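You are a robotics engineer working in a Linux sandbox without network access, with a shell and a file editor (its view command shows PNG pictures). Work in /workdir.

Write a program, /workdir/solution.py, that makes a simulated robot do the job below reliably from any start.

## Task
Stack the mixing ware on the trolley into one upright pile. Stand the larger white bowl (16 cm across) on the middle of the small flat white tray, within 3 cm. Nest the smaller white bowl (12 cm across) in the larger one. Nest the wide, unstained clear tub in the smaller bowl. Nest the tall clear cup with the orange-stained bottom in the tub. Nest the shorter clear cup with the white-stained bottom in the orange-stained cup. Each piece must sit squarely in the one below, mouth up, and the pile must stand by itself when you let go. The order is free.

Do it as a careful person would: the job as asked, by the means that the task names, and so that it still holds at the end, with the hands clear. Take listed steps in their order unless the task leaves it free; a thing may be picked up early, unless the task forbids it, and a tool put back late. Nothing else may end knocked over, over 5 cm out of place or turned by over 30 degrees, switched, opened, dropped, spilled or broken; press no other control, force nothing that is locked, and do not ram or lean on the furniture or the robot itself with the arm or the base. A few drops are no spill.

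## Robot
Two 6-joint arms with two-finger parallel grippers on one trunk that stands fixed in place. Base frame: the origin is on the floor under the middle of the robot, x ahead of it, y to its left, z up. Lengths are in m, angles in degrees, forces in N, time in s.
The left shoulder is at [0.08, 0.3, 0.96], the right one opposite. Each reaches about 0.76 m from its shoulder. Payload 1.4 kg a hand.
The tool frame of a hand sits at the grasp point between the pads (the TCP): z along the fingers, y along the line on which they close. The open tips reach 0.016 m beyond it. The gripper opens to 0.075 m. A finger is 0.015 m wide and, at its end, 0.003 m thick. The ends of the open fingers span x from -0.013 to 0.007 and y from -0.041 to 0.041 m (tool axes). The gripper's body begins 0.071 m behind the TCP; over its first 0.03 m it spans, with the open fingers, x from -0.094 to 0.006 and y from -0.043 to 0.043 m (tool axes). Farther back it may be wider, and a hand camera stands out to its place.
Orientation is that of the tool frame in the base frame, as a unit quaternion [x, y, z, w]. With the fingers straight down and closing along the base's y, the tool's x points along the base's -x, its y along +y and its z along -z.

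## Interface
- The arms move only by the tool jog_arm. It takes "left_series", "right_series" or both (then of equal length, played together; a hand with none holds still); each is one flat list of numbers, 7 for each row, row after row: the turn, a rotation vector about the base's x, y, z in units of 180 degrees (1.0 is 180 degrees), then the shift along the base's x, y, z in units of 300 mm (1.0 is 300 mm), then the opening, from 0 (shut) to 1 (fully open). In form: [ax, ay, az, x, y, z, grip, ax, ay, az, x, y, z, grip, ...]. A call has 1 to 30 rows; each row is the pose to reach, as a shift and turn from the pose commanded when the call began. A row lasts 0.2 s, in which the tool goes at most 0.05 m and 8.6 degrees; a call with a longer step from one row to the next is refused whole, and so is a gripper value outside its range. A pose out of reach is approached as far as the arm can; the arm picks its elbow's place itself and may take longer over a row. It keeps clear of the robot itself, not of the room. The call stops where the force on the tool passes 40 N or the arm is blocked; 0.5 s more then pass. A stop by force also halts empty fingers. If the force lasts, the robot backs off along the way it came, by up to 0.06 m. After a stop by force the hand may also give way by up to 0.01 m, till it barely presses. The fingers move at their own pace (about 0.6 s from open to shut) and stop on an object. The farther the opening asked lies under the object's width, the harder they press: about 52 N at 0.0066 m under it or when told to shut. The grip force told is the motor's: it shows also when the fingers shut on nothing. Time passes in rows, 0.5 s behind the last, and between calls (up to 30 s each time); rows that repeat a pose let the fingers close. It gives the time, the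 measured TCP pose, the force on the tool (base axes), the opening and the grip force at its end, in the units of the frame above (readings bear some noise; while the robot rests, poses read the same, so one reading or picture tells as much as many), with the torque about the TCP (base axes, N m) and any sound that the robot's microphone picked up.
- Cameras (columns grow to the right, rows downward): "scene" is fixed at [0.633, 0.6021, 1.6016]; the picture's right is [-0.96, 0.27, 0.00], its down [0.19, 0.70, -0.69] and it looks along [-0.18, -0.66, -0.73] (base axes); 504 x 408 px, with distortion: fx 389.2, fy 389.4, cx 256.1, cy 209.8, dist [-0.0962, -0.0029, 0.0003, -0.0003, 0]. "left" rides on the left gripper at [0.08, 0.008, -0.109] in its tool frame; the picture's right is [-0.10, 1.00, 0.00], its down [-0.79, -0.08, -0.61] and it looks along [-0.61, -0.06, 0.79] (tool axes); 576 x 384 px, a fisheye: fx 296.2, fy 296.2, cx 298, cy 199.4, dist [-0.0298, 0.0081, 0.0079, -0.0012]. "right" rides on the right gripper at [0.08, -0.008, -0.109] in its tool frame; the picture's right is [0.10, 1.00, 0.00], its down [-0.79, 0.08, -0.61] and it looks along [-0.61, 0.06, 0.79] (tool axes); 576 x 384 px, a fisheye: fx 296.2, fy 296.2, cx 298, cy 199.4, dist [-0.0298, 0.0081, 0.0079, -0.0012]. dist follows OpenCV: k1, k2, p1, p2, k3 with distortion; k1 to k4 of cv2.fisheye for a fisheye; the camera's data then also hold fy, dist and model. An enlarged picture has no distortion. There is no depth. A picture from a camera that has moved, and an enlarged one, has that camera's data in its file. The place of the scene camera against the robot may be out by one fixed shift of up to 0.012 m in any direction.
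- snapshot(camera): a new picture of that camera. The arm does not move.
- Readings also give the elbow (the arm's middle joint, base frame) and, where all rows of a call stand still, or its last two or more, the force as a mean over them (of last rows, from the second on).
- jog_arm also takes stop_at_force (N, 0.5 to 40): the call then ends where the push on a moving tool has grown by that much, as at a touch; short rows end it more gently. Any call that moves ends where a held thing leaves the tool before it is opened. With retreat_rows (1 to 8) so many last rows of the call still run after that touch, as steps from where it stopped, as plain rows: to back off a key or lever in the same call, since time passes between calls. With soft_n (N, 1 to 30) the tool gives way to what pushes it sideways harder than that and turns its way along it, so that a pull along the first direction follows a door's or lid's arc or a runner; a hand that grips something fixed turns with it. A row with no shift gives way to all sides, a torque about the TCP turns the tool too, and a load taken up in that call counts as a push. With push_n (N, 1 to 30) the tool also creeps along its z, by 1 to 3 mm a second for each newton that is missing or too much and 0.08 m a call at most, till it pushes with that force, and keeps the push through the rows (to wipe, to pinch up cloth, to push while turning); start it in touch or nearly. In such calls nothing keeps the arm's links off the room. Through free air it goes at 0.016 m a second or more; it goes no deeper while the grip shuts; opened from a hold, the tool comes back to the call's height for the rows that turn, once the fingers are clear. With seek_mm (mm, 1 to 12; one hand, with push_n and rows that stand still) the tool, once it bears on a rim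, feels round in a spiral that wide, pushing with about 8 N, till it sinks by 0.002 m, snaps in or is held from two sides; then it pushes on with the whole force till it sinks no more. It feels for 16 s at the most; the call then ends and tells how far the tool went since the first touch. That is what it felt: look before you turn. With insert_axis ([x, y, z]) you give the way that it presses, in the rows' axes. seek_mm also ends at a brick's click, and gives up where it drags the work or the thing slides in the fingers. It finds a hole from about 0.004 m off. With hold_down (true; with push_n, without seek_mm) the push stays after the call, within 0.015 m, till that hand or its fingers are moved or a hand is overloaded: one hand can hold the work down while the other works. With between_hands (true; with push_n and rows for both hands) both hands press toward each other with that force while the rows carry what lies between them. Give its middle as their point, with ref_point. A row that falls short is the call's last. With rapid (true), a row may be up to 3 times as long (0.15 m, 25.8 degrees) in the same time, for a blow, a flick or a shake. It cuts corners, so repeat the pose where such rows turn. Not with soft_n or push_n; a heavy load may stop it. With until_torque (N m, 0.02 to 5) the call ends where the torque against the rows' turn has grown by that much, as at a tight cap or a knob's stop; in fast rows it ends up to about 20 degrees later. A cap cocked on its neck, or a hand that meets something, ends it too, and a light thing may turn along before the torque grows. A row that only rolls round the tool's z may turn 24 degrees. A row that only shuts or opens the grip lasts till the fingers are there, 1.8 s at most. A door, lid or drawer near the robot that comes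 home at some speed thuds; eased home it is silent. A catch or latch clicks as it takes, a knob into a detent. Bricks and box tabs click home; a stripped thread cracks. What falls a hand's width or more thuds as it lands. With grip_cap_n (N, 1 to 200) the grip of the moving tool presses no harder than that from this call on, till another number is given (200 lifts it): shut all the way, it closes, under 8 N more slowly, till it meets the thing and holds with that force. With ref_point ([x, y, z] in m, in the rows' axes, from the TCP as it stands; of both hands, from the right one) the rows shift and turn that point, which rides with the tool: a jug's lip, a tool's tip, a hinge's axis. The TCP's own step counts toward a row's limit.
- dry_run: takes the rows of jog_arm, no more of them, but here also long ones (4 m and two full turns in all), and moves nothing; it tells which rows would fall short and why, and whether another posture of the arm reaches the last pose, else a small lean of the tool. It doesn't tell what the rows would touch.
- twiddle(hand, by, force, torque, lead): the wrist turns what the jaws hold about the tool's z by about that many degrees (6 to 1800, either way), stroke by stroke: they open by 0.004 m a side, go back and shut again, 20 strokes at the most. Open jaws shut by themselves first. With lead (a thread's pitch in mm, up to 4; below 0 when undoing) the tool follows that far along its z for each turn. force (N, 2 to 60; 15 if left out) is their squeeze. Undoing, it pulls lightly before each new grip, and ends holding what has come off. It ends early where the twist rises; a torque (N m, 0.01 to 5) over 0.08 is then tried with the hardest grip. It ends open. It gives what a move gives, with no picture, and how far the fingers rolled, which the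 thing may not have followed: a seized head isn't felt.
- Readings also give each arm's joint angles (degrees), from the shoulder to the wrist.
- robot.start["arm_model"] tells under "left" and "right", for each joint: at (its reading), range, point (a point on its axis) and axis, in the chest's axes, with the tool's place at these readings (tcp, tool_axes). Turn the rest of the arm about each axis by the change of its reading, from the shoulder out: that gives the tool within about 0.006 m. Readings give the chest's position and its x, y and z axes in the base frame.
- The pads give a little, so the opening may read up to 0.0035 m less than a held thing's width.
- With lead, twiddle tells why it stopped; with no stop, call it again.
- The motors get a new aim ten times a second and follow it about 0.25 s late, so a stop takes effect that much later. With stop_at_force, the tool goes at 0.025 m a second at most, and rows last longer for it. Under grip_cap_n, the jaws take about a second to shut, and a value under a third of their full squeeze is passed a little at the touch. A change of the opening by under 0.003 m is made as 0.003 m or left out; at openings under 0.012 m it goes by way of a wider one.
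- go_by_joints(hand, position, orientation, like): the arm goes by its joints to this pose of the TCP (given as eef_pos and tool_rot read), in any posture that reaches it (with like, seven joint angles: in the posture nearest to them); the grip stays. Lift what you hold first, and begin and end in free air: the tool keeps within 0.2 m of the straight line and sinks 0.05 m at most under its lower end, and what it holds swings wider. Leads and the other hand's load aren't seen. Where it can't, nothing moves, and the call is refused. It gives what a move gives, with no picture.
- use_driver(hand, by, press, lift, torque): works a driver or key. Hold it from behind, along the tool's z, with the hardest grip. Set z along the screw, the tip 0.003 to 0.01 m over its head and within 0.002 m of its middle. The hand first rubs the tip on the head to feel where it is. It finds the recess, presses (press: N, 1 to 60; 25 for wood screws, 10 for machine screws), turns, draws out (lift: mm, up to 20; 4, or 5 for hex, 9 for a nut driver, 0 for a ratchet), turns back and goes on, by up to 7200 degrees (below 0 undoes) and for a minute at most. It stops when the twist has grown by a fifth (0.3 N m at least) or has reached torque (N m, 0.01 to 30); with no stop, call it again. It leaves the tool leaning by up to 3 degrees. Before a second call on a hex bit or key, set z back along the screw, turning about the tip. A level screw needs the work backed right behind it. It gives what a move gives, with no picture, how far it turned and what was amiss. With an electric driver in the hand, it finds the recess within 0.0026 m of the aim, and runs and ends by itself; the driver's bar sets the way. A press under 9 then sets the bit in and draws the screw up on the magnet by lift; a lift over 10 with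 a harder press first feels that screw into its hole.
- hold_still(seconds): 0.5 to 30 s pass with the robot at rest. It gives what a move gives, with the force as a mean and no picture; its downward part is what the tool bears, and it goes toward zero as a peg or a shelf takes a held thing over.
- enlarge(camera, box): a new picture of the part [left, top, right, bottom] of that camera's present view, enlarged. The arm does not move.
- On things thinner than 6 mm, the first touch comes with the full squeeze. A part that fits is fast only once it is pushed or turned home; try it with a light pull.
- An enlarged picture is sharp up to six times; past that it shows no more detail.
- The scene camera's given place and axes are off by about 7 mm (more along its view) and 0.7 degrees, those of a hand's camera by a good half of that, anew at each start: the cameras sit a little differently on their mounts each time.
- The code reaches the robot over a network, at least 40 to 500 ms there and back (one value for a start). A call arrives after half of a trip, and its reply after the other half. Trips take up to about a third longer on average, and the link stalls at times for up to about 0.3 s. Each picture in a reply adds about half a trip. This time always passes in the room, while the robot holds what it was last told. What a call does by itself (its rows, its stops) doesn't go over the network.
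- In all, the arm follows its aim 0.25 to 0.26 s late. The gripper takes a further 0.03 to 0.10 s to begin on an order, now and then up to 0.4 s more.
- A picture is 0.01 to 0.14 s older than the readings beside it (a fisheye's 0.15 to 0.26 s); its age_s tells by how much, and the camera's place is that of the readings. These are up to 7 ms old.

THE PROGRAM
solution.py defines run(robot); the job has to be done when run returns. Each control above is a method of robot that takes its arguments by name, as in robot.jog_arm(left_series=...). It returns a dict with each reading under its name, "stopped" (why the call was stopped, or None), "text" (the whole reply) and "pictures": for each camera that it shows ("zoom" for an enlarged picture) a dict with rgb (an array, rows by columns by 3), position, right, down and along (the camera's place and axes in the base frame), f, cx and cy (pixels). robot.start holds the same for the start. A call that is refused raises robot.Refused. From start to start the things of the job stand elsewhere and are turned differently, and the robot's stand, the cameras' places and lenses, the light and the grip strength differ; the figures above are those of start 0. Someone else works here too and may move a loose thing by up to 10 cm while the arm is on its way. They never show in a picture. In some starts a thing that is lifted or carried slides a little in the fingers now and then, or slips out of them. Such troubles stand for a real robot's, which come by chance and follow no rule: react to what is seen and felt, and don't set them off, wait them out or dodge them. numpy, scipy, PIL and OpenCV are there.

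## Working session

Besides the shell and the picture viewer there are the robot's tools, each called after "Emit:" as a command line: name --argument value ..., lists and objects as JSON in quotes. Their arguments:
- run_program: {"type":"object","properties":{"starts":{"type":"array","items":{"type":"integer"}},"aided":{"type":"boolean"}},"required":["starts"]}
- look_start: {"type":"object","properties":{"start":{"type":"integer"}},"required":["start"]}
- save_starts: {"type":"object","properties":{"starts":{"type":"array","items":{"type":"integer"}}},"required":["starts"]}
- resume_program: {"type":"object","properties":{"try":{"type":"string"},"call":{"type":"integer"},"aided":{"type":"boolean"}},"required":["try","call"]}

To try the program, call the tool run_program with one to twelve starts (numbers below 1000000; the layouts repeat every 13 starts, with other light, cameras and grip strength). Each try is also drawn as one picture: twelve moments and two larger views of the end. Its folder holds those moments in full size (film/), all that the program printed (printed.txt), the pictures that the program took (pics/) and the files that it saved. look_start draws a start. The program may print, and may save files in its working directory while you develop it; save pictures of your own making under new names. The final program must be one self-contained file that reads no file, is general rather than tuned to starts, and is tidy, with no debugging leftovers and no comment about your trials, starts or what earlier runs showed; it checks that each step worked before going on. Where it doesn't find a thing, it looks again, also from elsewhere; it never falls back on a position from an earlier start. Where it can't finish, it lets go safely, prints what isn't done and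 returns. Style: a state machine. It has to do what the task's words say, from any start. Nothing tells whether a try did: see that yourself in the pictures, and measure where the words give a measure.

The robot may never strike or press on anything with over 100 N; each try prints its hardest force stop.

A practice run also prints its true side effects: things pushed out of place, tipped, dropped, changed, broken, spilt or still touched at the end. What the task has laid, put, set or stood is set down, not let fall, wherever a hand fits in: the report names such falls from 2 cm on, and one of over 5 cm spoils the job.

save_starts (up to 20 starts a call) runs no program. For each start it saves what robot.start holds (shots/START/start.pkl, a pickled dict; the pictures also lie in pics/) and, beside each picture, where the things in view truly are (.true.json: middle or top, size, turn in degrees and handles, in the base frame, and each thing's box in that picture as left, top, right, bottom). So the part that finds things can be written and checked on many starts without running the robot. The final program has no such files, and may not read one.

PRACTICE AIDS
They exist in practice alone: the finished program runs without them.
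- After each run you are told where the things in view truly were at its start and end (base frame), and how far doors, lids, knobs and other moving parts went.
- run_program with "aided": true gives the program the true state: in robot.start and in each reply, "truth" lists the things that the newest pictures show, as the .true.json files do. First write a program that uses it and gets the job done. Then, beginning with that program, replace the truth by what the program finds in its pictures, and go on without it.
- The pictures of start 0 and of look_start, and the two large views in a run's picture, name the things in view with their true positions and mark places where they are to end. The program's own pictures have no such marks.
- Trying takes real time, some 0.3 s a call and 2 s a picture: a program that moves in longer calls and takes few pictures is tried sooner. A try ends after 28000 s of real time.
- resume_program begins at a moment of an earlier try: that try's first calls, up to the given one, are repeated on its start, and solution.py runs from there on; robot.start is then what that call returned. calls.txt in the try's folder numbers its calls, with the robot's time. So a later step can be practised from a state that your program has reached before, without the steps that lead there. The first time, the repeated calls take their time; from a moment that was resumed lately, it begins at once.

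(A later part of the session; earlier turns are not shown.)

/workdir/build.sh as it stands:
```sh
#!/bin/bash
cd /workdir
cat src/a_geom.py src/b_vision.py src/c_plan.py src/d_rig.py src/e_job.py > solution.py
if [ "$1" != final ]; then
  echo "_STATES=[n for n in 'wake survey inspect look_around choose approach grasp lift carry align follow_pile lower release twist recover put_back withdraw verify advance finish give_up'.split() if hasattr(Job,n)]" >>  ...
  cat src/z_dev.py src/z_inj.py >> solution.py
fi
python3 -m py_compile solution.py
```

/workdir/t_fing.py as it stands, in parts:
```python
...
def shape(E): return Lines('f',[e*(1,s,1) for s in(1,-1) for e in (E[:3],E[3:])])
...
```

Emit:
run_program --starts '[310,303,304,309,311,307]' --aided true

```text
start 310: the program ran to its end; ended at 222 s after 246 calls; force stops 0; side effects: none; picture: runs/036_start310/film.png
truly, at the start (base frame, m): mixing bowl middle [0.714, 0.017, 0.826], turned 95.0 degrees; mixing tray middle [0.486, 0.008, 0.806], turned 23.0 degrees; weighing dish middle [0.536, 0.194, 0.823], turned -90.0 degrees; clear tub middle [0.52, -0.18, 0.85], turned 90.0 degrees; mixing cup middle [0.66, -0.16, 0.87], turned 90.0 degrees; mixing cup middle [0.725, 0.188, 0.855], turned -110.0 degrees; flat brush middle [0.417, -0.376, 0.805], turned 94.0 degrees; flat brush middle [0.461, 0.336, 0.912], turned -96.0 degrees; paint tube middle [0.548, -0.284, 0.812], turned 173.0 degrees; paint tube middle [0.55, -0.364, 0.812], turned -171.0 degrees; round brush middle [0.482, 0.331, 0.906], turned -94.0 degrees; brush tin middle [0.484, 0.353, 0.862], turned 90.0 degrees; flat brush middle [0.493, 0.336, 0.898], turned -93.0 degrees; flat brush middle [0.504, 0.335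, 0.905], turned -92.0 degrees; paint tube middle [0.582, -0.442, 0.812], turned -173.0 degrees; paint tube middle [0.604, -0.52, 0.812], turned 151.0 degrees
truly, at the end (base frame, m): mixing bowl middle [0.487, 0.008, 0.838], turned 105.0 degrees; mixing tray middle [0.486, 0.008, 0.806], turned 23.0 degrees; weighing dish middle [0.487, 0.008, 0.839], turned -157.0 degrees; clear tub middle [0.486, 0.008, 0.889], turned 119.0 degrees; mixing cup middle [0.487, 0.009, 0.912], turned 106.0 degrees; mixing cup middle [0.487, 0.009, 0.917], turned -110.0 degrees; flat brush middle [0.461, 0.336, 0.912], turned -96.0 degrees; flat brush middle [0.472, 0.338, 0.896], turned -95.0 degrees; round brush middle [0.482, 0.331, 0.906], turned -94.0 degrees; flat brush middle [0.493, 0.336, 0.898], turned -93.0 degrees; flat brush middle [0.504, 0.335, 0.905], turned -92.0 degrees; brush tin middle [0.484, 0.353, 0.862], turned 90.0 degrees; flat brush middle [0.417, -0.376, 0.805], turned 94.0 degrees; paint tube middle [0.548, -0.284, 0.812], turned 173.0 degrees; paint tube middle [0.55, -0.364, 0.812], turned -171.0 degrees
SB approach 1 the smaller bowl is not where it was
twist 4
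Done: the pile stands 0.0 cm from the middle of the tray.

start 303: the program ran to its end; ended at 198 s after 235 calls; force stops 0; side effects: none; picture: runs/036_start303/film.png
truly, at the start (base frame, m): mixing bowl middle [0.633, 0.056, 0.826], turned 162.0 degrees; mixing tray middle [0.36, 0.069, 0.806], turned -162.0 degrees; weighing dish middle [0.42, 0.25, 0.823], turned 90.0 degrees; clear tub middle [0.42, -0.13, 0.85], turned 90.0 degrees; mixing cup middle [0.56, -0.11, 0.87], turned 90.0 degrees; mixing cup middle [0.649, 0.309, 0.855], turned -129.0 degrees; paint tube middle [0.45, -0.314, 0.812], turned -171.0 degrees; paint tube middle [0.448, -0.234, 0.812], turned 173.0 degrees; flat brush middle [0.317, -0.326, 0.805], turned 94.0 degrees; flat brush middle [0.404, 0.385, 0.905], turned -92.0 degrees; flat brush middle [0.393, 0.386, 0.898], turned -93.0 degrees; paint tube middle [0.482, -0.392, 0.812], turned -173.0 degrees; round brush middle [0.382, 0.381, 0.906], turned -94.0 degrees; brush tin middle [0.384, 0.403, 0.862], turned 90.0 degrees; flat brush middle [0.361, 0.386, 0.912], turned -96.0 degrees; paint tube middle [0.504, -0.47, 0.812], turned 151.0 degrees
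truly, at the end (base frame, m): mixing bowl middle [0.359, 0.069, 0.838], turned 161.0 degrees; mixing tray middle [0.36, 0.069, 0.806], turned -162.0 degrees; weighing dish middle [0.359, 0.067, 0.839], turned 63.0 degrees; clear tub middle [0.359, 0.067, 0.889], turned 122.0 degrees; mixing cup middle [0.362, 0.07, 0.912], turned 104.0 degrees; mixing cup middle [0.362, 0.07, 0.917], turned -112.0 degrees; flat brush middle [0.361, 0.386, 0.912], turned -96.0 degrees; round brush middle [0.382, 0.381, 0.906], turned -94.0 degrees; flat brush middle [0.372, 0.388, 0.896], turned -95.0 degrees; flat brush middle [0.404, 0.385, 0.905], turned -92.0 degrees; flat brush middle [0.393, 0.386, 0.898], turned -93.0 degrees; flat brush middle [0.317, -0.326, 0.805], turned 94.0 degrees; brush tin middle [0.384, 0.403, 0.862], turned 90.0 degrees; paint tube middle [0.45, -0.314, 0.812], turned -171.0 degrees; paint tube middle [0.448, -0.234, 0.812], turned 173.0 degrees; paint tube middle [0.482, -0.392, 0.812], turned -173.0 degrees
twist 4
twist 4
Done: the pile stands 0.3 cm from the middle of the tray.

start 304: the program ran to its end; ended at 210 s after 240 calls; force stops 0; side effects: none; picture: runs/036_start304/film.png
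truly, at the start (base frame, m): mixing bowl middle [0.628, 0.028, 0.826], turned -94.0 degrees; mixing tray middle [0.345, -0.015, 0.806], turned -173.0 degrees; weighing dish middle [0.382, 0.156, 0.823], turned 83.0 degrees; clear tub middle [0.42, -0.18, 0.85], turned 90.0 degrees; mixing cup middle [0.582, -0.136, 0.87], turned -99.0 degrees; mixing cup middle [0.687, 0.174, 0.855], turned 7.0 degrees; paint tube middle [0.448, -0.284, 0.812], turned 173.0 degrees; flat brush middle [0.404, 0.335, 0.905], turned -92.0 degrees; paint tube middle [0.45, -0.364, 0.812], turned -171.0 degrees; flat brush middle [0.393, 0.336, 0.898], turned -93.0 degrees; round brush middle [0.382, 0.331, 0.906], turned -94.0 degrees; brush tin middle [0.384, 0.353, 0.862], turned 90.0 degrees; flat brush middle [0.372, 0.338, 0.896], turned -95.0 degrees; flat brush middle [0.317, -0.376, 0.805], turned 94.0 degrees; flat brush middle [0.361, 0.336, 0.912], turned -96.0 degrees; paint tube middle [0.482, -0.442, 0.812], turned -173.0 degrees
truly, at the end (base frame, m): mixing bowl middle [0.345, -0.014, 0.838], turned -94.0 degrees; mixing tray middle [0.345, -0.015, 0.806], turned -173.0 degrees; weighing dish middle [0.347, -0.018, 0.839], turned 82.0 degrees; clear tub middle [0.347, -0.018, 0.889], turned 122.0 degrees; mixing cup middle [0.348, -0.017, 0.912], turned -96.0 degrees; mixing cup middle [0.348, -0.017, 0.917], turned 12.0 degrees; flat brush middle [0.361, 0.336, 0.912], turned -96.0 degrees; round brush middle [0.382, 0.331, 0.906], turned -94.0 degrees; flat brush middle [0.372, 0.338, 0.896], turned -95.0 degrees; flat brush middle [0.404, 0.335, 0.905], turned -92.0 degrees; flat brush middle [0.393, 0.336, 0.898], turned -93.0 degrees; brush tin middle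 [0.384, 0.353, 0.862], turned 90.0 degrees; flat brush middle [0.317, -0.376, 0.805], turned 94.0 degrees; paint tube middle [0.448, -0.284, 0.812], turned 173.0 degrees; paint tube middle [0.45, -0.364, 0.812], turned -171.0 degrees; paint tube middle [0.482, -0.442, 0.812], turned -173.0 degrees
twist 4
twist 4
Done: the pile stands 0.1 cm from the middle of the tray.

start 309: the program ran to its end; ended at 273 s after 266 calls; force stops 0; side effects: none; picture: runs/036_start309/film.png
truly, at the start (base frame, m): mixing bowl middle [0.582, -0.003, 0.826], turned -77.0 degrees; mixing tray middle [0.381, 0.009, 0.806], turned -88.0 degrees; weighing dish middle [0.429, 0.19, 0.823], turned -91.0 degrees; clear tub middle [0.42, -0.18, 0.85], turned 90.0 degrees; mixing cup middle [0.56, -0.16, 0.87], turned 90.0 degrees; mixing cup middle [0.584, 0.163, 0.855], turned -88.0 degrees; paint tube middle [0.448, -0.284, 0.812], turned 173.0 degrees; flat brush middle [0.404, 0.335, 0.905], turned -92.0 degrees; paint tube middle [0.45, -0.364, 0.812], turned -171.0 degrees; flat brush middle [0.393, 0.336, 0.898], turned -93.0 degrees; round brush middle [0.382, 0.331, 0.906], turned -94.0 degrees; brush tin middle [0.384, 0.353, 0.862], turned 90.0 degrees; flat brush middle [0.372, 0.338, 0.896], turned -95.0 degrees; flat brush middle [0.317, -0.376, 0.805], turned 94.0 degrees; flat brush middle [0.361, 0.336, 0.912], turned -96.0 degrees; paint tube middle [0.482, -0.442, 0.812], turned -173.0 degrees
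truly, at the end (base frame, m): mixing bowl middle [0.381, 0.01, 0.838], turned -88.0 degrees; mixing tray middle [0.381, 0.009, 0.806], turned -88.0 degrees; weighing dish middle [0.382, 0.01, 0.839], turned -87.0 degrees; clear tub middle [0.382, 0.01, 0.889], turned 108.0 degrees; mixing cup middle [0.383, 0.015, 0.912], turned 119.0 degrees; mixing cup middle [0.383, 0.015, 0.917], turned -61.0 degrees; flat brush middle [0.361, 0.336, 0.912], turned -96.0 degrees; round brush middle [0.382, 0.331, 0.906], turned -94.0 degrees; flat brush middle [0.372, 0.338, 0.896], turned -95.0 degrees; flat brush middle [0.404, 0.335, 0.905], turned -92.0 degrees; flat brush middle [0.393, 0.336, 0.898], turned -93.0 degrees; brush tin middle [0.384, 0.353, 0.862], turned 90.0 degrees; flat brush middle [0.317, -0.376, 0.805], turned 94.0 degrees; paint tube middle [0.448, -0.284, 0.812], turned 173.0 degrees; paint tube middle [0.45, -0.364, 0.812], turned -171.0 degrees; paint tube middle [0.482, -0.442, 0.812], turned -173.0 degrees
twist 4
twist 4
twist 4
twist 4
Done: the pile stands 0.4 cm from the middle of the tray.

start 311: the program ran to its end; ended at 222 s after 232 calls; force stops 0; side effects: none; picture: runs/036_start311/film.png
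truly, at the start (base frame, m): mixing bowl middle [0.657, 0.081, 0.826], turned 4.0 degrees; mixing tray middle [0.428, 0.117, 0.806], turned -15.0 degrees; weighing dish middle [0.506, 0.282, 0.823], turned 0.0 degrees; clear tub middle [0.47, -0.08, 0.85], turned 90.0 degrees; mixing cup middle [0.61, -0.06, 0.87], turned 90.0 degrees; mixing cup middle [0.659, 0.224, 0.855], turned -5.0 degrees; flat brush middle [0.367, -0.276, 0.805], turned 94.0 degrees; paint tube middle [0.5, -0.264, 0.812], turned -171.0 degrees; round brush middle [0.432, 0.431, 0.906], turned -94.0 degrees; flat brush middle [0.411, 0.436, 0.912], turned -96.0 degrees; flat brush middle [0.422, 0.438, 0.896], turned -95.0 degrees; flat brush middle [0.443, 0.436, 0.898], turned -93.0 degrees; flat brush middle [0.454, 0.435, 0.905], turned -92.0 degrees; paint tube middle [0.532, -0.342, 0.812], turned -173.0 degrees; brush tin middle [0.434, 0.453, 0.862], turned 90.0 degrees; paint tube middle [0.498, -0.184, 0.812], turned 173.0 degrees
truly, at the end (base frame, m): mixing bowl middle [0.428, 0.118, 0.838], turned 5.0 degrees; mixing tray middle [0.428, 0.117, 0.806], turned -14.0 degrees; weighing dish middle [0.429, 0.118, 0.839], turned -60.0 degrees; clear tub middle [0.428, 0.117, 0.889], turned 90.0 degrees; mixing cup middle [0.429, 0.119, 0.912], turned 127.0 degrees; mixing cup middle [0.429, 0.119, 0.917], turned 55.0 degrees; flat brush middle [0.411, 0.436, 0.912], turned -96.0 degrees; round brush middle [0.432, 0.431, 0.906], turned -94.0 degrees; flat brush middle [0.422, 0.438, 0.896], turned -95.0 degrees; flat brush middle [0.443, 0.436, 0.898], turned -93.0 degrees; flat brush middle [0.454, 0.435, 0.905], turned -92.0 degrees; flat brush middle [0.367, -0.276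, 0.805], turned 94.0 degrees; brush tin middle [0.434, 0.453, 0.862], turned 90.0 degrees; paint tube middle [0.5, -0.264, 0.812], turned -171.0 degrees; paint tube middle [0.498, -0.184, 0.812], turned 173.0 degrees; paint tube middle [0.532, -0.342, 0.812], turned -173.0 degrees
twist 4
twist 4
Done: the pile stands 0.1 cm from the middle of the tray.

start 307: the program ran to its end; ended at 242 s after 243 calls; force stops 0; side effects: none; picture: runs/036_start307/film.png
truly, at the start (base frame, m): mixing bowl middle [0.705, 0.023, 0.826], turned 173.0 degrees; mixing tray middle [0.411, -0.023, 0.806], turned -177.0 degrees; weighing dish middle [0.476, 0.181, 0.823], turned -9.0 degrees; clear tub middle [0.52, -0.18, 0.85], turned 90.0 degrees; mixing cup middle [0.66, -0.16, 0.87], turned 90.0 degrees; mixing cup middle [0.676, 0.209, 0.855], turned -119.0 degrees; flat brush middle [0.417, -0.376, 0.805], turned 94.0 degrees; flat brush middle [0.461, 0.336, 0.912], turned -96.0 degrees; paint tube middle [0.548, -0.284, 0.812], turned 173.0 degrees; paint tube middle [0.55, -0.364, 0.812], turned -171.0 degrees; round brush middle [0.482, 0.331, 0.906], turned -94.0 degrees; brush tin middle [0.484, 0.353, 0.862], turned 90.0 degrees; flat brush middle [0.493, 0.336, 0.898], turned -93.0 degrees; flat brush middle [0.504, 0.335, 0.905], turned -92.0 degrees; paint tube middle [0.582, -0.442, 0.812], turned -173.0 degrees; paint tube middle [0.604, -0.52, 0.812], turned 151.0 degrees
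truly, at the end (base frame, m): mixing bowl middle [0.408, -0.024, 0.838], turned 173.0 degrees; mixing tray middle [0.411, -0.023, 0.806], turned -177.0 degrees; weighing dish middle [0.408, -0.025, 0.839], turned 2.0 degrees; clear tub middle [0.408, -0.025, 0.889], turned 100.0 degrees; mixing cup middle [0.409, -0.023, 0.913], turned 77.0 degrees; mixing cup middle [0.409, -0.023, 0.917], turned -139.0 degrees; flat brush middle [0.461, 0.336, 0.912], turned -96.0 degrees; flat brush middle [0.472, 0.338, 0.896], turned -95.0 degrees; round brush middle [0.482, 0.331, 0.906], turned -94.0 degrees; flat brush middle [0.493, 0.336, 0.898], turned -93.0 degrees; flat brush middle [0.504, 0.335, 0.905], turned -92.0 degrees; brush tin middle [0.484, 0.353, 0.862], turned 90.0 degrees; flat brush middle [0.417, -0.376, 0.805], turned 94.0 degrees; paint tube middle [0.548, -0.284, 0.812], turned 173.0 degrees; paint tube middle [0.55, -0.364, 0.812], turned -171.0 degrees
twist 4
twist 4
Done: the pile stands 0.2 cm from the middle of the tray.
```

```bash
cd /workdir && python3 mkinj.py && ./build.sh final && wc -l solution.py && awk 'length>120' solution.py | wc -l && grep -n "_say\|_TRUTH\|truth\|open(\|pickle" solution.py; python3 -m pyflakes solution.py 2>/dev/null | head; cp solution.py solution_v4.py; rm -rf src_v4; cp -r src src_v4; md5sum solution.py
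```

```text
1482 solution.py
0
8b355475918ee646976b3c34be1045b1  solution.py
```

Emit:
run_program --starts '[400,401,402,403,404,405,406,407,408,409,410,411]' --aided false

```text
start 400: the simulator could not run this start; take another

start 401: the program ran to its end; ended at 190 s after 209 calls; force stops 0; side effects: none; picture: runs/037_start401/film.png
truly, at the start (base frame, m): mixing bowl middle [0.714, 0.017, 0.826], turned 95.0 degrees; mixing tray middle [0.486, 0.008, 0.806], turned 23.0 degrees; weighing dish middle [0.536, 0.194, 0.823], turned -90.0 degrees; clear tub middle [0.52, -0.18, 0.85], turned 90.0 degrees; mixing cup middle [0.66, -0.16, 0.87], turned 90.0 degrees; mixing cup middle [0.725, 0.188, 0.855], turned -110.0 degrees; flat brush middle [0.417, -0.376, 0.805], turned 94.0 degrees; flat brush middle [0.461, 0.336, 0.912], turned -96.0 degrees; paint tube middle [0.548, -0.284, 0.812], turned 173.0 degrees; flat brush middle [0.472, 0.338, 0.896], turned -95.0 degrees; paint tube middle [0.55, -0.364, 0.812], turned -171.0 degrees; round brush middle [0.482, 0.331, 0.906], turned -94.0 degrees; brush tin middle [0.484, 0.353, 0.862], turned 90.0 degrees; flat brush middle [0.493, 0.336, 0.898], turned -93.0 degrees; flat brush middle [0.504, 0.335, 0.905], turned -92.0 degrees; paint tube middle [0.582, -0.442, 0.812], turned -173.0 degrees
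truly, at the end (base frame, m): mixing bowl middle [0.483, 0.008, 0.838], turned 105.0 degrees; mixing tray middle [0.486, 0.008, 0.806], turned 23.0 degrees; weighing dish middle [0.483, 0.008, 0.839], turned -88.0 degrees; clear tub middle [0.482, 0.008, 0.889], turned 120.0 degrees; mixing cup middle [0.483, 0.007, 0.912], turned 108.0 degrees; mixing cup middle [0.483, 0.007, 0.917], turned -108.0 degrees; flat brush middle [0.461, 0.336, 0.912], turned -96.0 degrees; flat brush middle [0.472, 0.338, 0.896], turned -95.0 degrees; round brush middle [0.482, 0.331, 0.906], turned -94.0 degrees; flat brush middle [0.493, 0.336, 0.898], turned -93.0 degrees; flat brush middle [0.504, 0.335, 0.905], turned -92.0 degrees; brush tin middle [0.484, 0.353, 0.862], turned 90.0 degrees; flat brush middle [0.417, -0.376, 0.805], turned 94.0 degrees; paint tube middle [0.548, -0.284, 0.812], turned 173.0 degrees; paint tube middle [0.55, -0.364, 0.812], turned -171.0 degrees
Done: the pile stands 0.2 cm from the middle of the tray.

start 402: the program ran to its end; ended at 193 s after 202 calls; force stops 0; side effects: none; picture: runs/037_start402/film.png
truly, at the start (base frame, m): mixing bowl middle [0.657, 0.081, 0.826], turned 4.0 degrees; mixing tray middle [0.428, 0.117, 0.806], turned -15.0 degrees; weighing dish middle [0.506, 0.282, 0.823], turned 0.0 degrees; clear tub middle [0.47, -0.08, 0.85], turned 90.0 degrees; mixing cup middle [0.61, -0.06, 0.87], turned 90.0 degrees; mixing cup middle [0.659, 0.224, 0.855], turned -5.0 degrees; flat brush middle [0.367, -0.276, 0.805], turned 94.0 degrees; paint tube middle [0.5, -0.264, 0.812], turned -171.0 degrees; round brush middle [0.432, 0.431, 0.906], turned -94.0 degrees; flat brush middle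 [0.411, 0.436, 0.912], turned -96.0 degrees; flat brush middle [0.422, 0.438, 0.896], turned -95.0 degrees; flat brush middle [0.443, 0.436, 0.898], turned -93.0 degrees; flat brush middle [0.454, 0.435, 0.905], turned -92.0 degrees; paint tube middle [0.532, -0.342, 0.812], turned -173.0 degrees; brush tin middle [0.434, 0.453, 0.862], turned 90.0 degrees; paint tube middle [0.498, -0.184, 0.812], turned 173.0 degrees
truly, at the end (base frame, m): mixing bowl middle [0.428, 0.117, 0.838], turned 4.0 degrees; mixing tray middle [0.428, 0.117, 0.806], turned -14.0 degrees; weighing dish middle [0.43, 0.115, 0.839], turned -64.0 degrees; clear tub middle [0.429, 0.115, 0.889], turned 90.0 degrees; mixing cup middle [0.425, 0.11, 0.912], turned 140.0 degrees; mixing cup middle [0.425, 0.11, 0.917], turned -4.0 degrees; flat brush middle [0.411, 0.436, 0.912], turned -96.0 degrees; round brush middle [0.432, 0.431, 0.906], turned -94.0 degrees; flat brush middle [0.422, 0.438, 0.896], turned -95.0 degrees; flat brush middle [0.443, 0.436, 0.898], turned -93.0 degrees; flat brush middle [0.454, 0.435, 0.905], turned -92.0 degrees; flat brush middle [0.367, -0.276, 0.805], turned 94.0 degrees; brush tin middle [0.434, 0.453, 0.862], turned 90.0 degrees; paint tube middle [0.5, -0.264, 0.812], turned -171.0 degrees; paint tube middle [0.498, -0.184, 0.812], turned 173.0 degrees; paint tube middle [0.532, -0.342, 0.812], turned -173.0 degrees
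Done: the pile stands 0.1 cm from the middle of the tray.

start 403: the program ran to its end; ended at 204 s after 203 calls; force stops 0; side effects: none; picture: runs/037_start403/film.png
truly, at the start (base frame, m): mixing bowl middle [0.728, 0.017, 0.826], turned -8.0 degrees; mixing tray middle [0.458, 0.014, 0.806], turned -168.0 degrees; weighing dish middle [0.484, 0.186, 0.823], turned 174.0 degrees; clear tub middle [0.52, -0.18, 0.85], turned 90.0 degrees; mixing cup middle [0.66, -0.16, 0.87], turned 90.0 degrees; mixing cup middle [0.632, 0.289, 0.855], turned 163.0 degrees; flat brush middle [0.417, -0.376, 0.805], turned 94.0 degrees; flat brush middle [0.461, 0.336, 0.912], turned -96.0 degrees; paint tube middle [0.548, -0.284, 0.812], turned 173.0 degrees; flat brush middle [0.472, 0.338, 0.896], turned -95.0 degrees; paint tube middle [0.55, -0.364, 0.812], turned -171.0 degrees; round brush middle [0.482, 0.331, 0.906], turned -94.0 degrees; brush tin middle [0.484, 0.353, 0.862], turned 90.0 degrees; flat brush middle [0.493, 0.336, 0.898], turned -93.0 degrees; flat brush middle [0.504, 0.335, 0.905], turned -92.0 degrees; paint tube middle [0.582, -0.442, 0.812], turned -173.0 degrees
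truly, at the end (base frame, m): mixing bowl middle [0.457, 0.014, 0.838], turned -7.0 degrees; mixing tray middle [0.458, 0.014, 0.806], turned -168.0 degrees; weighing dish middle [0.457, 0.013, 0.839], turned 176.0 degrees; clear tub middle [0.457, 0.013, 0.889], turned 128.0 degrees; mixing cup middle [0.458, 0.016, 0.912], turned 112.0 degrees; mixing cup middle [0.458, 0.016, 0.917], turned 112.0 degrees; flat brush middle [0.461, 0.336, 0.912], turned -96.0 degrees; flat brush middle [0.472, 0.338, 0.896], turned -95.0 degrees; round brush middle [0.482, 0.331, 0.906], turned -94.0 degrees; flat brush middle [0.493, 0.336, 0.898], turned -93.0 degrees; flat brush middle [0.504, 0.335, 0.905], turned -92.0 degrees; brush tin middle [0.484, 0.353, 0.862], turned 90.0 degrees; flat brush middle [0.417, -0.376, 0.805], turned 94.0 degrees; paint tube middle [0.548, -0.284, 0.812], turned 173.0 degrees; paint tube middle [0.55, -0.364, 0.812], turned -171.0 degrees
Done: the pile stands 0.1 cm from the middle of the tray.

start 404: the program ran to its end; ended at 257 s after 260 calls; force stops 0; side effects: none; picture: runs/037_start404/film.png
truly, at the start (base frame, m): mixing bowl middle [0.67, 0.038, 0.826], turned 84.0 degrees; mixing tray middle [0.48, 0.0, 0.806], turned 90.0 degrees; weighing dish middle [0.47, 0.2, 0.823], turned 90.0 degrees; clear tub middle [0.47, -0.18, 0.85], turned 90.0 degrees; mixing cup middle [0.629, -0.13, 0.87], turned -31.0 degrees; mixing cup middle [0.685, 0.205, 0.855], turned -35.0 degrees; flat brush middle [0.367, -0.376, 0.805], turned 94.0 degrees; round brush middle [0.432, 0.331, 0.906], turned -94.0 degrees; flat brush middle [0.411, 0.336, 0.912], turned -96.0 degrees; flat brush middle [0.422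, 0.338, 0.896], turned -95.0 degrees; paint tube middle [0.498, -0.284, 0.812], turned 173.0 degrees; flat brush middle [0.443, 0.336, 0.898], turned -93.0 degrees; flat brush middle [0.454, 0.335, 0.905], turned -92.0 degrees; paint tube middle [0.5, -0.364, 0.812], turned -171.0 degrees; brush tin middle [0.434, 0.353, 0.862], turned 90.0 degrees; paint tube middle [0.532, -0.442, 0.812], turned -173.0 degrees
truly, at the end (base frame, m): mixing bowl middle [0.478, 0.0, 0.838], turned 85.0 degrees; mixing tray middle [0.48, 0.0, 0.806], turned 90.0 degrees; weighing dish middle [0.48, 0.0, 0.839], turned 1.0 degrees; clear tub middle [0.48, 0.001, 0.889], turned 108.0 degrees; mixing cup middle [0.48, 0.003, 0.912], turned -20.0 degrees; mixing cup middle [0.48, 0.003, 0.917], turned -56.0 degrees; flat brush middle [0.411, 0.336, 0.912], turned -96.0 degrees; round brush middle [0.432, 0.331, 0.906], turned -94.0 degrees; flat brush middle [0.422, 0.338, 0.896], turned -95.0 degrees; flat brush middle [0.443, 0.336, 0.898], turned -93.0 degrees; flat brush middle [0.454, 0.335, 0.905], turned -92.0 degrees; brush tin middle [0.434, 0.353, 0.862], turned 90.0 degrees; flat brush middle [0.367, -0.376, 0.805], turned 94.0 degrees; paint tube middle [0.498, -0.284, 0.812], turned 173.0 degrees; paint tube middle [0.5, -0.364, 0.812], turned -171.0 degrees; paint tube middle [0.532, -0.442, 0.812], turned -173.0 degrees
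Done: the pile stands 0.4 cm from the middle of the tray.

start 405: the program ran to its end; ended at 233 s after 213 calls; force stops 0; side effects: none; picture: runs/037_start405/film.png
truly, at the start (base frame, m): mixing bowl middle [0.637, 0.012, 0.826], turned 19.0 degrees; mixing tray middle [0.373, 0.027, 0.806], turned 167.0 degrees; weighing dish middle [0.547, 0.23, 0.823], turned -112.0 degrees; clear tub middle [0.426, -0.173, 0.85], turned -173.0 degrees; mixing cup middle [0.56, -0.16, 0.87], turned 90.0 degrees; mixing cup middle [0.7, 0.197, 0.855], turned -122.0 degrees; paint tube middle [0.448, -0.284, 0.812], turned 173.0 degrees; flat brush middle [0.407, 0.338, 0.905], turned -72.0 degrees; flat brush middle [0.396, 0.333, 0.898], turned -79.0 degrees; paint tube middle [0.45, -0.364, 0.812], turned -171.0 degrees; round brush middle [0.385, 0.327, 0.905], turned -82.0 degrees; flat brush middle [0.373, 0.332, 0.896], turned -84.0 degrees; brush tin middle [0.385, 0.348, 0.862], turned 97.0 degrees; flat brush middle [0.317, -0.376, 0.805], turned 94.0 degrees; flat brush middle [0.361, 0.328, 0.912], turned -84.0 degrees; paint tube middle [0.482, -0.442, 0.812], turned -173.0 degrees
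truly, at the end (base frame, m): mixing bowl middle [0.372, 0.027, 0.838], turned 29.0 degrees; mixing tray middle [0.373, 0.027, 0.806], turned 167.0 degrees; weighing dish middle [0.372, 0.025, 0.839], turned -128.0 degrees; clear tub middle [0.372, 0.025, 0.889], turned -112.0 degrees; mixing cup middle [0.375, 0.025, 0.912], turned 123.0 degrees; mixing cup middle [0.375, 0.025, 0.917], turned -129.0 degrees; flat brush middle [0.361, 0.328, 0.912], turned -84.0 degrees; round brush middle [0.385, 0.327, 0.905], turned -82.0 degrees; flat brush middle [0.373, 0.332, 0.896], turned -84.0 degrees; flat brush middle [0.396, 0.333, 0.898], turned -79.0 degrees; flat brush middle [0.407, 0.338, 0.905], turned -72.0 degrees; brush tin middle [0.385, 0.348, 0.862], turned 97.0 degrees; flat brush middle [0.317, -0.376, 0.805], turned 94.0 degrees; paint tube middle [0.448, -0.284, 0.812], turned 173.0 degrees; paint tube middle [0.45, -0.364, 0.812], turned -171.0 degrees; paint tube middle [0.482, -0.442, 0.812], turned -173.0 degrees
Done: the pile stands 0.3 cm from the middle of the tray.

start 406: the program ran to its end; ended at 246 s after 222 calls; force stops 0; side effects: none; picture: runs/037_start406/film.png
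truly, at the start (base frame, m): mixing bowl middle [0.71, 0.0, 0.826], turned 90.0 degrees; mixing tray middle [0.416, -0.005, 0.806], turned 164.0 degrees; weighing dish middle [0.428, 0.178, 0.823], turned 100.0 degrees; clear tub middle [0.52, -0.18, 0.85], turned 90.0 degrees; mixing cup middle [0.66, -0.16, 0.87], turned 90.0 degrees; mixing cup middle [0.702, 0.236, 0.855], turned -94.0 degrees; flat brush middle [0.417, -0.376, 0.805], turned 94.0 degrees; flat brush middle [0.461, 0.336, 0.912], turned -96.0 degrees; paint tube middle [0.548, -0.284, 0.812], turned 173.0 degrees; paint tube middle [0.55, -0.364, 0.812], turned -171.0 degrees; round brush middle [0.482, 0.331, 0.906], turned -94.0 degrees; brush tin middle [0.484, 0.353, 0.862], turned 90.0 degrees; flat brush middle [0.493, 0.336, 0.898], turned -93.0 degrees; flat brush middle [0.504, 0.335, 0.905], turned -92.0 degrees; paint tube middle [0.582, -0.442, 0.812], turned -173.0 degrees; paint tube middle [0.604, -0.52, 0.812], turned 151.0 degrees
truly, at the end (base frame, m): mixing bowl middle [0.414, -0.005, 0.838], turned 92.0 degrees; mixing tray middle [0.416, -0.005, 0.806], turned 164.0 degrees; weighing dish middle [0.414, -0.005, 0.839], turned 100.0 degrees; clear tub middle [0.414, -0.005, 0.889], turned 108.0 degrees; mixing cup middle [0.416, -0.006, 0.912], turned 92.0 degrees; mixing cup middle [0.416, -0.006, 0.917], turned -124.0 degrees; flat brush middle [0.461, 0.336, 0.912], turned -96.0 degrees; flat brush middle [0.472, 0.338, 0.896], turned -95.0 degrees; round brush middle [0.482, 0.331, 0.906], turned -94.0 degrees; flat brush middle [0.493, 0.336, 0.898], turned -93.0 degrees; flat brush middle [0.504, 0.335, 0.905], turned -92.0 degrees; brush tin middle [0.484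, 0.353, 0.862], turned 90.0 degrees; flat brush middle [0.417, -0.376, 0.805], turned 94.0 degrees; paint tube middle [0.548, -0.284, 0.812], turned 173.0 degrees; paint tube middle [0.55, -0.364, 0.812], turned -171.0 degrees
Done: the pile stands 0.1 cm from the middle of the tray.

start 407: the program ran to its end; ended at 251 s after 209 calls; force stops 0; side effects: none; picture: runs/037_start407/film.png
truly, at the start (base frame, m): mixing bowl middle [0.633, 0.056, 0.826], turned 162.0 degrees; mixing tray middle [0.36, 0.069, 0.806], turned -162.0 degrees; weighing dish middle [0.42, 0.25, 0.823], turned 90.0 degrees; clear tub middle [0.42, -0.13, 0.85], turned 90.0 degrees; mixing cup middle [0.56, -0.11, 0.87], turned 90.0 degrees; mixing cup middle [0.649, 0.309, 0.855], turned -129.0 degrees; paint tube middle [0.45, -0.314, 0.812], turned -171.0 degrees; paint tube middle [0.448, -0.234, 0.812], turned 173.0 degrees; flat brush middle [0.317, -0.326, 0.805], turned 94.0 degrees; paint tube middle [0.482, -0.392, 0.812], turned -173.0 degrees; brush tin middle [0.384, 0.403, 0.862], turned 90.0 degrees; paint tube middle [0.504, -0.47, 0.812], turned 151.0 degrees; paint tube middle [0.725, -0.29, 0.816], turned 176.0 degrees; palette tray middle [0.718, -0.321, 0.812], turned 93.0 degrees; paint tube middle [0.723, -0.355, 0.816], turned -179.0 degrees; paint tube middle [0.724, -0.225, 0.816], turned -168.0 degrees
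truly, at the end (base frame, m): mixing bowl middle [0.36, 0.07, 0.838], turned -169.0 degrees; mixing tray middle [0.36, 0.069, 0.806], turned -162.0 degrees; weighing dish middle [0.361, 0.068, 0.839], turned 94.0 degrees; clear tub middle [0.36, 0.068, 0.889], turned 91.0 degrees; mixing cup middle [0.363, 0.068, 0.912], turned 128.0 degrees; mixing cup middle [0.363, 0.068, 0.917], turned -124.0 degrees; flat brush middle [0.361, 0.386, 0.912], turned -96.0 degrees; round brush middle [0.382, 0.381, 0.906], turned -94.0 degrees; flat brush middle [0.372, 0.388, 0.896], turned -95.0 degrees; flat brush middle [0.404, 0.385, 0.905], turned -92.0 degrees; flat brush middle [0.393, 0.386, 0.898], turned -93.0 degrees; brush tin middle [0.384, 0.403, 0.862], turned 90.0 degrees; flat brush middle [0.317, -0.326, 0.805], turned 94.0 degrees; paint tube middle [0.45, -0.314, 0.812], turned -171.0 degrees; paint tube middle [0.448, -0.234, 0.812], turned 173.0 degrees; paint tube middle [0.482, -0.392, 0.812], turned -173.0 degrees
Done: the pile stands 0.1 cm from the middle of the tray.

start 408: the program ran to its end; ended at 277 s after 211 calls; force stops 0; side effects: none; picture: runs/037_start408/film.png
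truly, at the start (base frame, m): mixing bowl middle [0.628, 0.028, 0.826], turned -94.0 degrees; mixing tray middle [0.345, -0.015, 0.806], turned -173.0 degrees; weighing dish middle [0.382, 0.156, 0.823], turned 83.0 degrees; clear tub middle [0.42, -0.18, 0.85], turned 90.0 degrees; mixing cup middle [0.582, -0.136, 0.87], turned -99.0 degrees; mixing cup middle [0.687, 0.174, 0.855], turned 7.0 degrees; paint tube middle [0.448, -0.284, 0.812], turned 173.0 degrees; flat brush middle [0.404, 0.335, 0.905], turned -92.0 degrees; paint tube middle [0.45, -0.364, 0.812], turned -171.0 degrees; flat brush middle [0.393, 0.336, 0.898], turned -93.0 degrees; round brush middle [0.382, 0.331, 0.906], turned -94.0 degrees; brush tin middle [0.384, 0.353, 0.862], turned 90.0 degrees; flat brush middle [0.372, 0.338, 0.896], turned -95.0 degrees; flat brush middle [0.317, -0.376, 0.805], turned 94.0 degrees; flat brush middle [0.361, 0.336, 0.912], turned -96.0 degrees; paint tube middle [0.482, -0.442, 0.812], turned -173.0 degrees
truly, at the end (base frame, m): mixing bowl middle [0.344, -0.014, 0.838], turned -94.0 degrees; mixing tray middle [0.345, -0.015, 0.806], turned -173.0 degrees; weighing dish middle [0.346, -0.014, 0.839], turned 84.0 degrees; clear tub middle [0.346, -0.014, 0.889], turned 131.0 degrees; mixing cup middle [0.35, -0.014, 0.913], turned -98.0 degrees; mixing cup middle [0.35, -0.014, 0.917], turned 10.0 degrees; flat brush middle [0.361, 0.336, 0.912], turned -96.0 degrees; round brush middle [0.382, 0.331, 0.906], turned -94.0 degrees; flat brush middle [0.372, 0.338, 0.896], turned -95.0 degrees; flat brush middle [0.404, 0.335, 0.905], turned -92.0 degrees; flat brush middle [0.393, 0.336, 0.898], turned -93.0 degrees; brush tin middle [0.384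, 0.353, 0.862], turned 90.0 degrees; flat brush middle [0.317, -0.376, 0.805], turned 94.0 degrees; paint tube middle [0.448, -0.284, 0.812], turned 173.0 degrees; paint tube middle [0.45, -0.364, 0.812], turned -171.0 degrees; paint tube middle [0.482, -0.442, 0.812], turned -173.0 degrees
Done: the pile stands 0.3 cm from the middle of the tray.

start 409: the program ran to its end; ended at 239 s after 220 calls; force stops 0; side effects: none; picture: runs/037_start409/film.png
truly, at the start (base frame, m): mixing bowl middle [0.721, 0.092, 0.826], turned 124.0 degrees; mixing tray middle [0.463, 0.095, 0.806], turned -2.0 degrees; weighing dish middle [0.47, 0.25, 0.823], turned 90.0 degrees; clear tub middle [0.47, -0.13, 0.85], turned 90.0 degrees; mixing cup middle [0.61, -0.11, 0.87], turned 90.0 degrees; mixing cup middle [0.726, 0.266, 0.855], turned -168.0 degrees; flat brush middle [0.367, -0.326, 0.805], turned 94.0 degrees; paint tube middle [0.5, -0.314, 0.812], turned -171.0 degrees; flat brush middle [0.411, 0.386, 0.912], turned -96.0 degrees; paint tube middle [0.498, -0.234, 0.812], turned 173.0 degrees; flat brush middle [0.422, 0.388, 0.896], turned -95.0 degrees; round brush middle [0.432, 0.381, 0.906], turned -94.0 degrees; flat brush middle [0.443, 0.386, 0.898], turned -93.0 degrees; brush tin middle [0.434, 0.403, 0.862], turned 90.0 degrees; flat brush middle [0.454, 0.385, 0.905], turned -92.0 degrees; paint tube middle [0.532, -0.392, 0.812], turned -173.0 degrees
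truly, at the end (base frame, m): mixing bowl middle [0.462, 0.095, 0.838], turned 127.0 degrees; mixing tray middle [0.463, 0.095, 0.806], turned -2.0 degrees; weighing dish middle [0.464, 0.096, 0.839], turned 93.0 degrees; clear tub middle [0.463, 0.095, 0.889], turned 90.0 degrees; mixing cup middle [0.464, 0.097, 0.912], turned 132.0 degrees; mixing cup middle [0.464, 0.097, 0.917], turned -156.0 degrees; flat brush middle [0.411, 0.386, 0.912], turned -96.0 degrees; round brush middle [0.432, 0.381, 0.906], turned -94.0 degrees; flat brush middle [0.422, 0.388, 0.896], turned -95.0 degrees; flat brush middle [0.443, 0.386, 0.898], turned -93.0 degrees; flat brush middle [0.454, 0.385, 0.905], turned -92.0 degrees; flat brush middle [0.367, -0.326, 0.805], turned 94.0 degrees; brush tin middle [0.434, 0.403, 0.862], turned 90.0 degrees; paint tube middle [0.5, -0.314, 0.812], turned -171.0 degrees; paint tube middle [0.498, -0.234, 0.812], turned 173.0 degrees; paint tube middle [0.532, -0.392, 0.812], turned -173.0 degrees
Done: the pile stands 0.1 cm from the middle of the tray.

start 410: the program ran to its end; ended at 276 s after 248 calls; force stops 0; side effects: none; picture: runs/037_start410/film.png
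truly, at the start (base frame, m): mixing bowl middle [0.734, 0.033, 0.826], turned -85.0 degrees; mixing tray middle [0.494, 0.016, 0.806], turned -163.0 degrees; weighing dish middle [0.52, 0.2, 0.823], turned 90.0 degrees; clear tub middle [0.52, -0.18, 0.85], turned 90.0 degrees; mixing cup middle [0.66, -0.16, 0.87], turned 90.0 degrees; mixing cup middle [0.705, 0.218, 0.855], turned -113.0 degrees; flat brush middle [0.417, -0.376, 0.805], turned 94.0 degrees; flat brush middle [0.461, 0.336, 0.912], turned -96.0 degrees; paint tube middle [0.548, -0.284, 0.812], turned 173.0 degrees; flat brush middle [0.472, 0.338, 0.896], turned -95.0 degrees; paint tube middle [0.55, -0.364, 0.812], turned -171.0 degrees; round brush middle [0.482, 0.331, 0.906], turned -94.0 degrees; brush tin middle [0.484, 0.353, 0.862], turned 90.0 degrees; flat brush middle [0.493, 0.336, 0.898], turned -93.0 degrees; flat brush middle [0.504, 0.335, 0.905], turned -92.0 degrees; paint tube middle [0.582, -0.442, 0.812], turned -173.0 degrees
truly, at the end (base frame, m): mixing bowl middle [0.492, 0.014, 0.838], turned -84.0 degrees; mixing tray middle [0.494, 0.016, 0.806], turned -163.0 degrees; weighing dish middle [0.499, 0.02, 0.839], turned 44.0 degrees; clear tub middle [0.499, 0.02, 0.889], turned 112.0 degrees; mixing cup middle [0.5, 0.02, 0.912], turned 110.0 degrees; mixing cup middle [0.5, 0.02, 0.917], turned -142.0 degrees; flat brush middle [0.461, 0.336, 0.912], turned -96.0 degrees; flat brush middle [0.472, 0.338, 0.896], turned -95.0 degrees; round brush middle [0.482, 0.331, 0.906], turned -94.0 degrees; flat brush middle [0.493, 0.336, 0.898], turned -93.0 degrees; flat brush middle [0.504, 0.335, 0.905], turned -92.0 degrees; brush tin middle [0.484, 0.353,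 0.862], turned 90.0 degrees; flat brush middle [0.417, -0.376, 0.805], turned 94.0 degrees; paint tube middle [0.548, -0.284, 0.812], turned 173.0 degrees; paint tube middle [0.55, -0.364, 0.812], turned -171.0 degrees
Done: the pile stands 0.3 cm from the middle of the tray.

start 411: the program ran to its end; ended at 227 s after 208 calls; force stops 0; side effects: none; picture: runs/037_start411/film.png
truly, at the start (base frame, m): mixing bowl middle [0.705, 0.023, 0.826], turned 173.0 degrees; mixing tray middle [0.411, -0.023, 0.806], turned -177.0 degrees; weighing dish middle [0.476, 0.181, 0.823], turned -9.0 degrees; clear tub middle [0.52, -0.18, 0.85], turned 90.0 degrees; mixing cup middle [0.66, -0.16, 0.87], turned 90.0 degrees; mixing cup middle [0.676, 0.209, 0.855], turned -119.0 degrees; flat brush middle [0.417, -0.376, 0.805], turned 94.0 degrees; flat brush middle [0.461, 0.336, 0.912], turned -96.0 degrees; paint tube middle [0.548, -0.284, 0.812], turned 173.0 degrees; paint tube middle [0.55, -0.364, 0.812], turned -171.0 degrees; round brush middle [0.482, 0.331, 0.906], turned -94.0 degrees; brush tin middle [0.484, 0.353, 0.862], turned 90.0 degrees; flat brush middle [0.493, 0.336, 0.898], turned -93.0 degrees; flat brush middle [0.504, 0.335, 0.905], turned -92.0 degrees; paint tube middle [0.582, -0.442, 0.812], turned -173.0 degrees; paint tube middle [0.604, -0.52, 0.812], turned 151.0 degrees
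truly, at the end (base frame, m): mixing bowl middle [0.41, -0.023, 0.838], turned 173.0 degrees; mixing tray middle [0.411, -0.023, 0.806], turned -177.0 degrees; weighing dish middle [0.411, -0.024, 0.839], turned -5.0 degrees; clear tub middle [0.41, -0.024, 0.889], turned 101.0 degrees; mixing cup middle [0.411, -0.022, 0.912], turned 90.0 degrees; mixing cup middle [0.41, -0.022, 0.917], turned -126.0 degrees; flat brush middle [0.461, 0.336, 0.912], turned -96.0 degrees; flat brush middle [0.472, 0.338, 0.896], turned -95.0 degrees; round brush middle [0.482, 0.331, 0.906], turned -94.0 degrees; flat brush middle [0.493, 0.336, 0.898], turned -93.0 degrees; flat brush middle [0.504, 0.335, 0.905], turned -92.0 degrees; brush tin middle [0.484, 0.353, 0.862], turned 90.0 degrees; flat brush middle [0.417, -0.376, 0.805], turned 94.0 degrees; paint tube middle [0.548, -0.284, 0.812], turned 173.0 degrees; paint tube middle [0.55, -0.364, 0.812], turned -171.0 degrees
Done: the pile stands 0.0 cm from the middle of the tray.
```

```bash
cd /workdir; python3 - <<'EOF'
import glob,re,cv2,numpy as np
ims=[]
for d in sorted(glob.glob('/workdir/runs/037_*')):
    try: L=open(d+'/calls.txt').read().split('\n')
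    except: continue
    s=''.join(l.split()[3][0] for l in L if len(l.split())>3)
    print(d[-8:],len(s),'carries',len(re.findall('jsej+see',s)),'releases',len(re.findall('(?=jej)',s)),'aborted',len(re.findall('jsjsee',s)))
    if d[-3:] in('404','410','406'): print(s)
    f=sorted(glob.glob(d+'/film/*.png')); 
    sc=[x for x in f if 'end' not in x]
    if not ims: print([x.split('/')[-1] for x in f])
    im=cv2.imread(sc[-1]); im=im[40:300,110:400] if im.shape[0]==408 else cv2.resize(im,(504,408))[40:300,110:400]
    im=cv2.resize(im,None,fx=1.4,fy=1.4,interpolation=cv2.INTER_CUBIC); cv2.putText(im,d[-3:],(4,18),0,.6,(0,255,255),2); ims.append(im)
ims.append(0*ims[0])
cv2.imwrite('/workdir/v/ends37.png',np.vstack([np.hstack(ims[i:i+4]) for i in(0,4,8)]))
EOF
```

```text
start401 209 carries 5 releases 1 aborted 0
['00_0s.png', '01_19s.png', '02_29s.png', '03_46s.png', '04_57s.png', '05_74s.png', '06_89s.png', '07_108s.png', '08_121s.png', '09_143s.png', '10_162s.png', '11_190s.png']
start402 202 carries 5 releases 1 aborted 0
start403 203 carries 5 releases 1 aborted 0
start404 260 carries 5 releases 3 aborted 1
jseeeeeeesseeeeeeejsjjjsjjjjjsejseejjjseejjjjjseeeeeejsjseeseeeeejsjjjjsjjjjjjsejseejjjjjseejseejjjjjseeeeejsjjjjjjsjjjjjsejseejjjseejseejjjjjjseeeejsjjsjjjjsejseejjseejseejseejjjjjjseeejsjjsjjjjjjsejseejjjseejseejseejjjjejjjjseejseejjjejjjjseejseejjejjseeeeee
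start405 213 carries 5 releases 1 aborted 0
start406 222 carries 5 releases 2 aborted 0
jseeeeeeesseeeeeeejsjjjjjsjjjjsejseejjseejjjjjseeeeeejsjjsjjjjsejseejseejseejjjjseeeeejsjjjsjjjjjjjsejseejjseejseejjjjseeeejsjjjjsjjjjjsejseejjseejseejseejjjjjjjseeejsjjsjjjsejseejjseejseejseejjjjjejjjjseejseejjjejjseeeeee
start407 209 carries 5 releases 1 aborted 0
start408 211 carries 5 releases 1 aborted 0
start409 220 carries 5 releases 1 aborted 0
start410 248 carries 5 releases 1 aborted 1
jseeeeeeesseeeeeeejsjjsjjjjjjjjseeeeeeejsjjjjjjsjjjjjjjjsejseejseejjjjjjseeeeeejsjseeseeeeejsjjjsjjjjjjjsejseejjjjseejseejjjjseeeeejsjjjsjjjjsejseejjseejseejjjjseeeejsjjsjjjjjjjsejseejseejseejseejjjjjjseeejsjjsjjjsejseejjjjjseejseejseejjjejjseeeeee
start411 208 carries 5 releases 1 aborted 0
```

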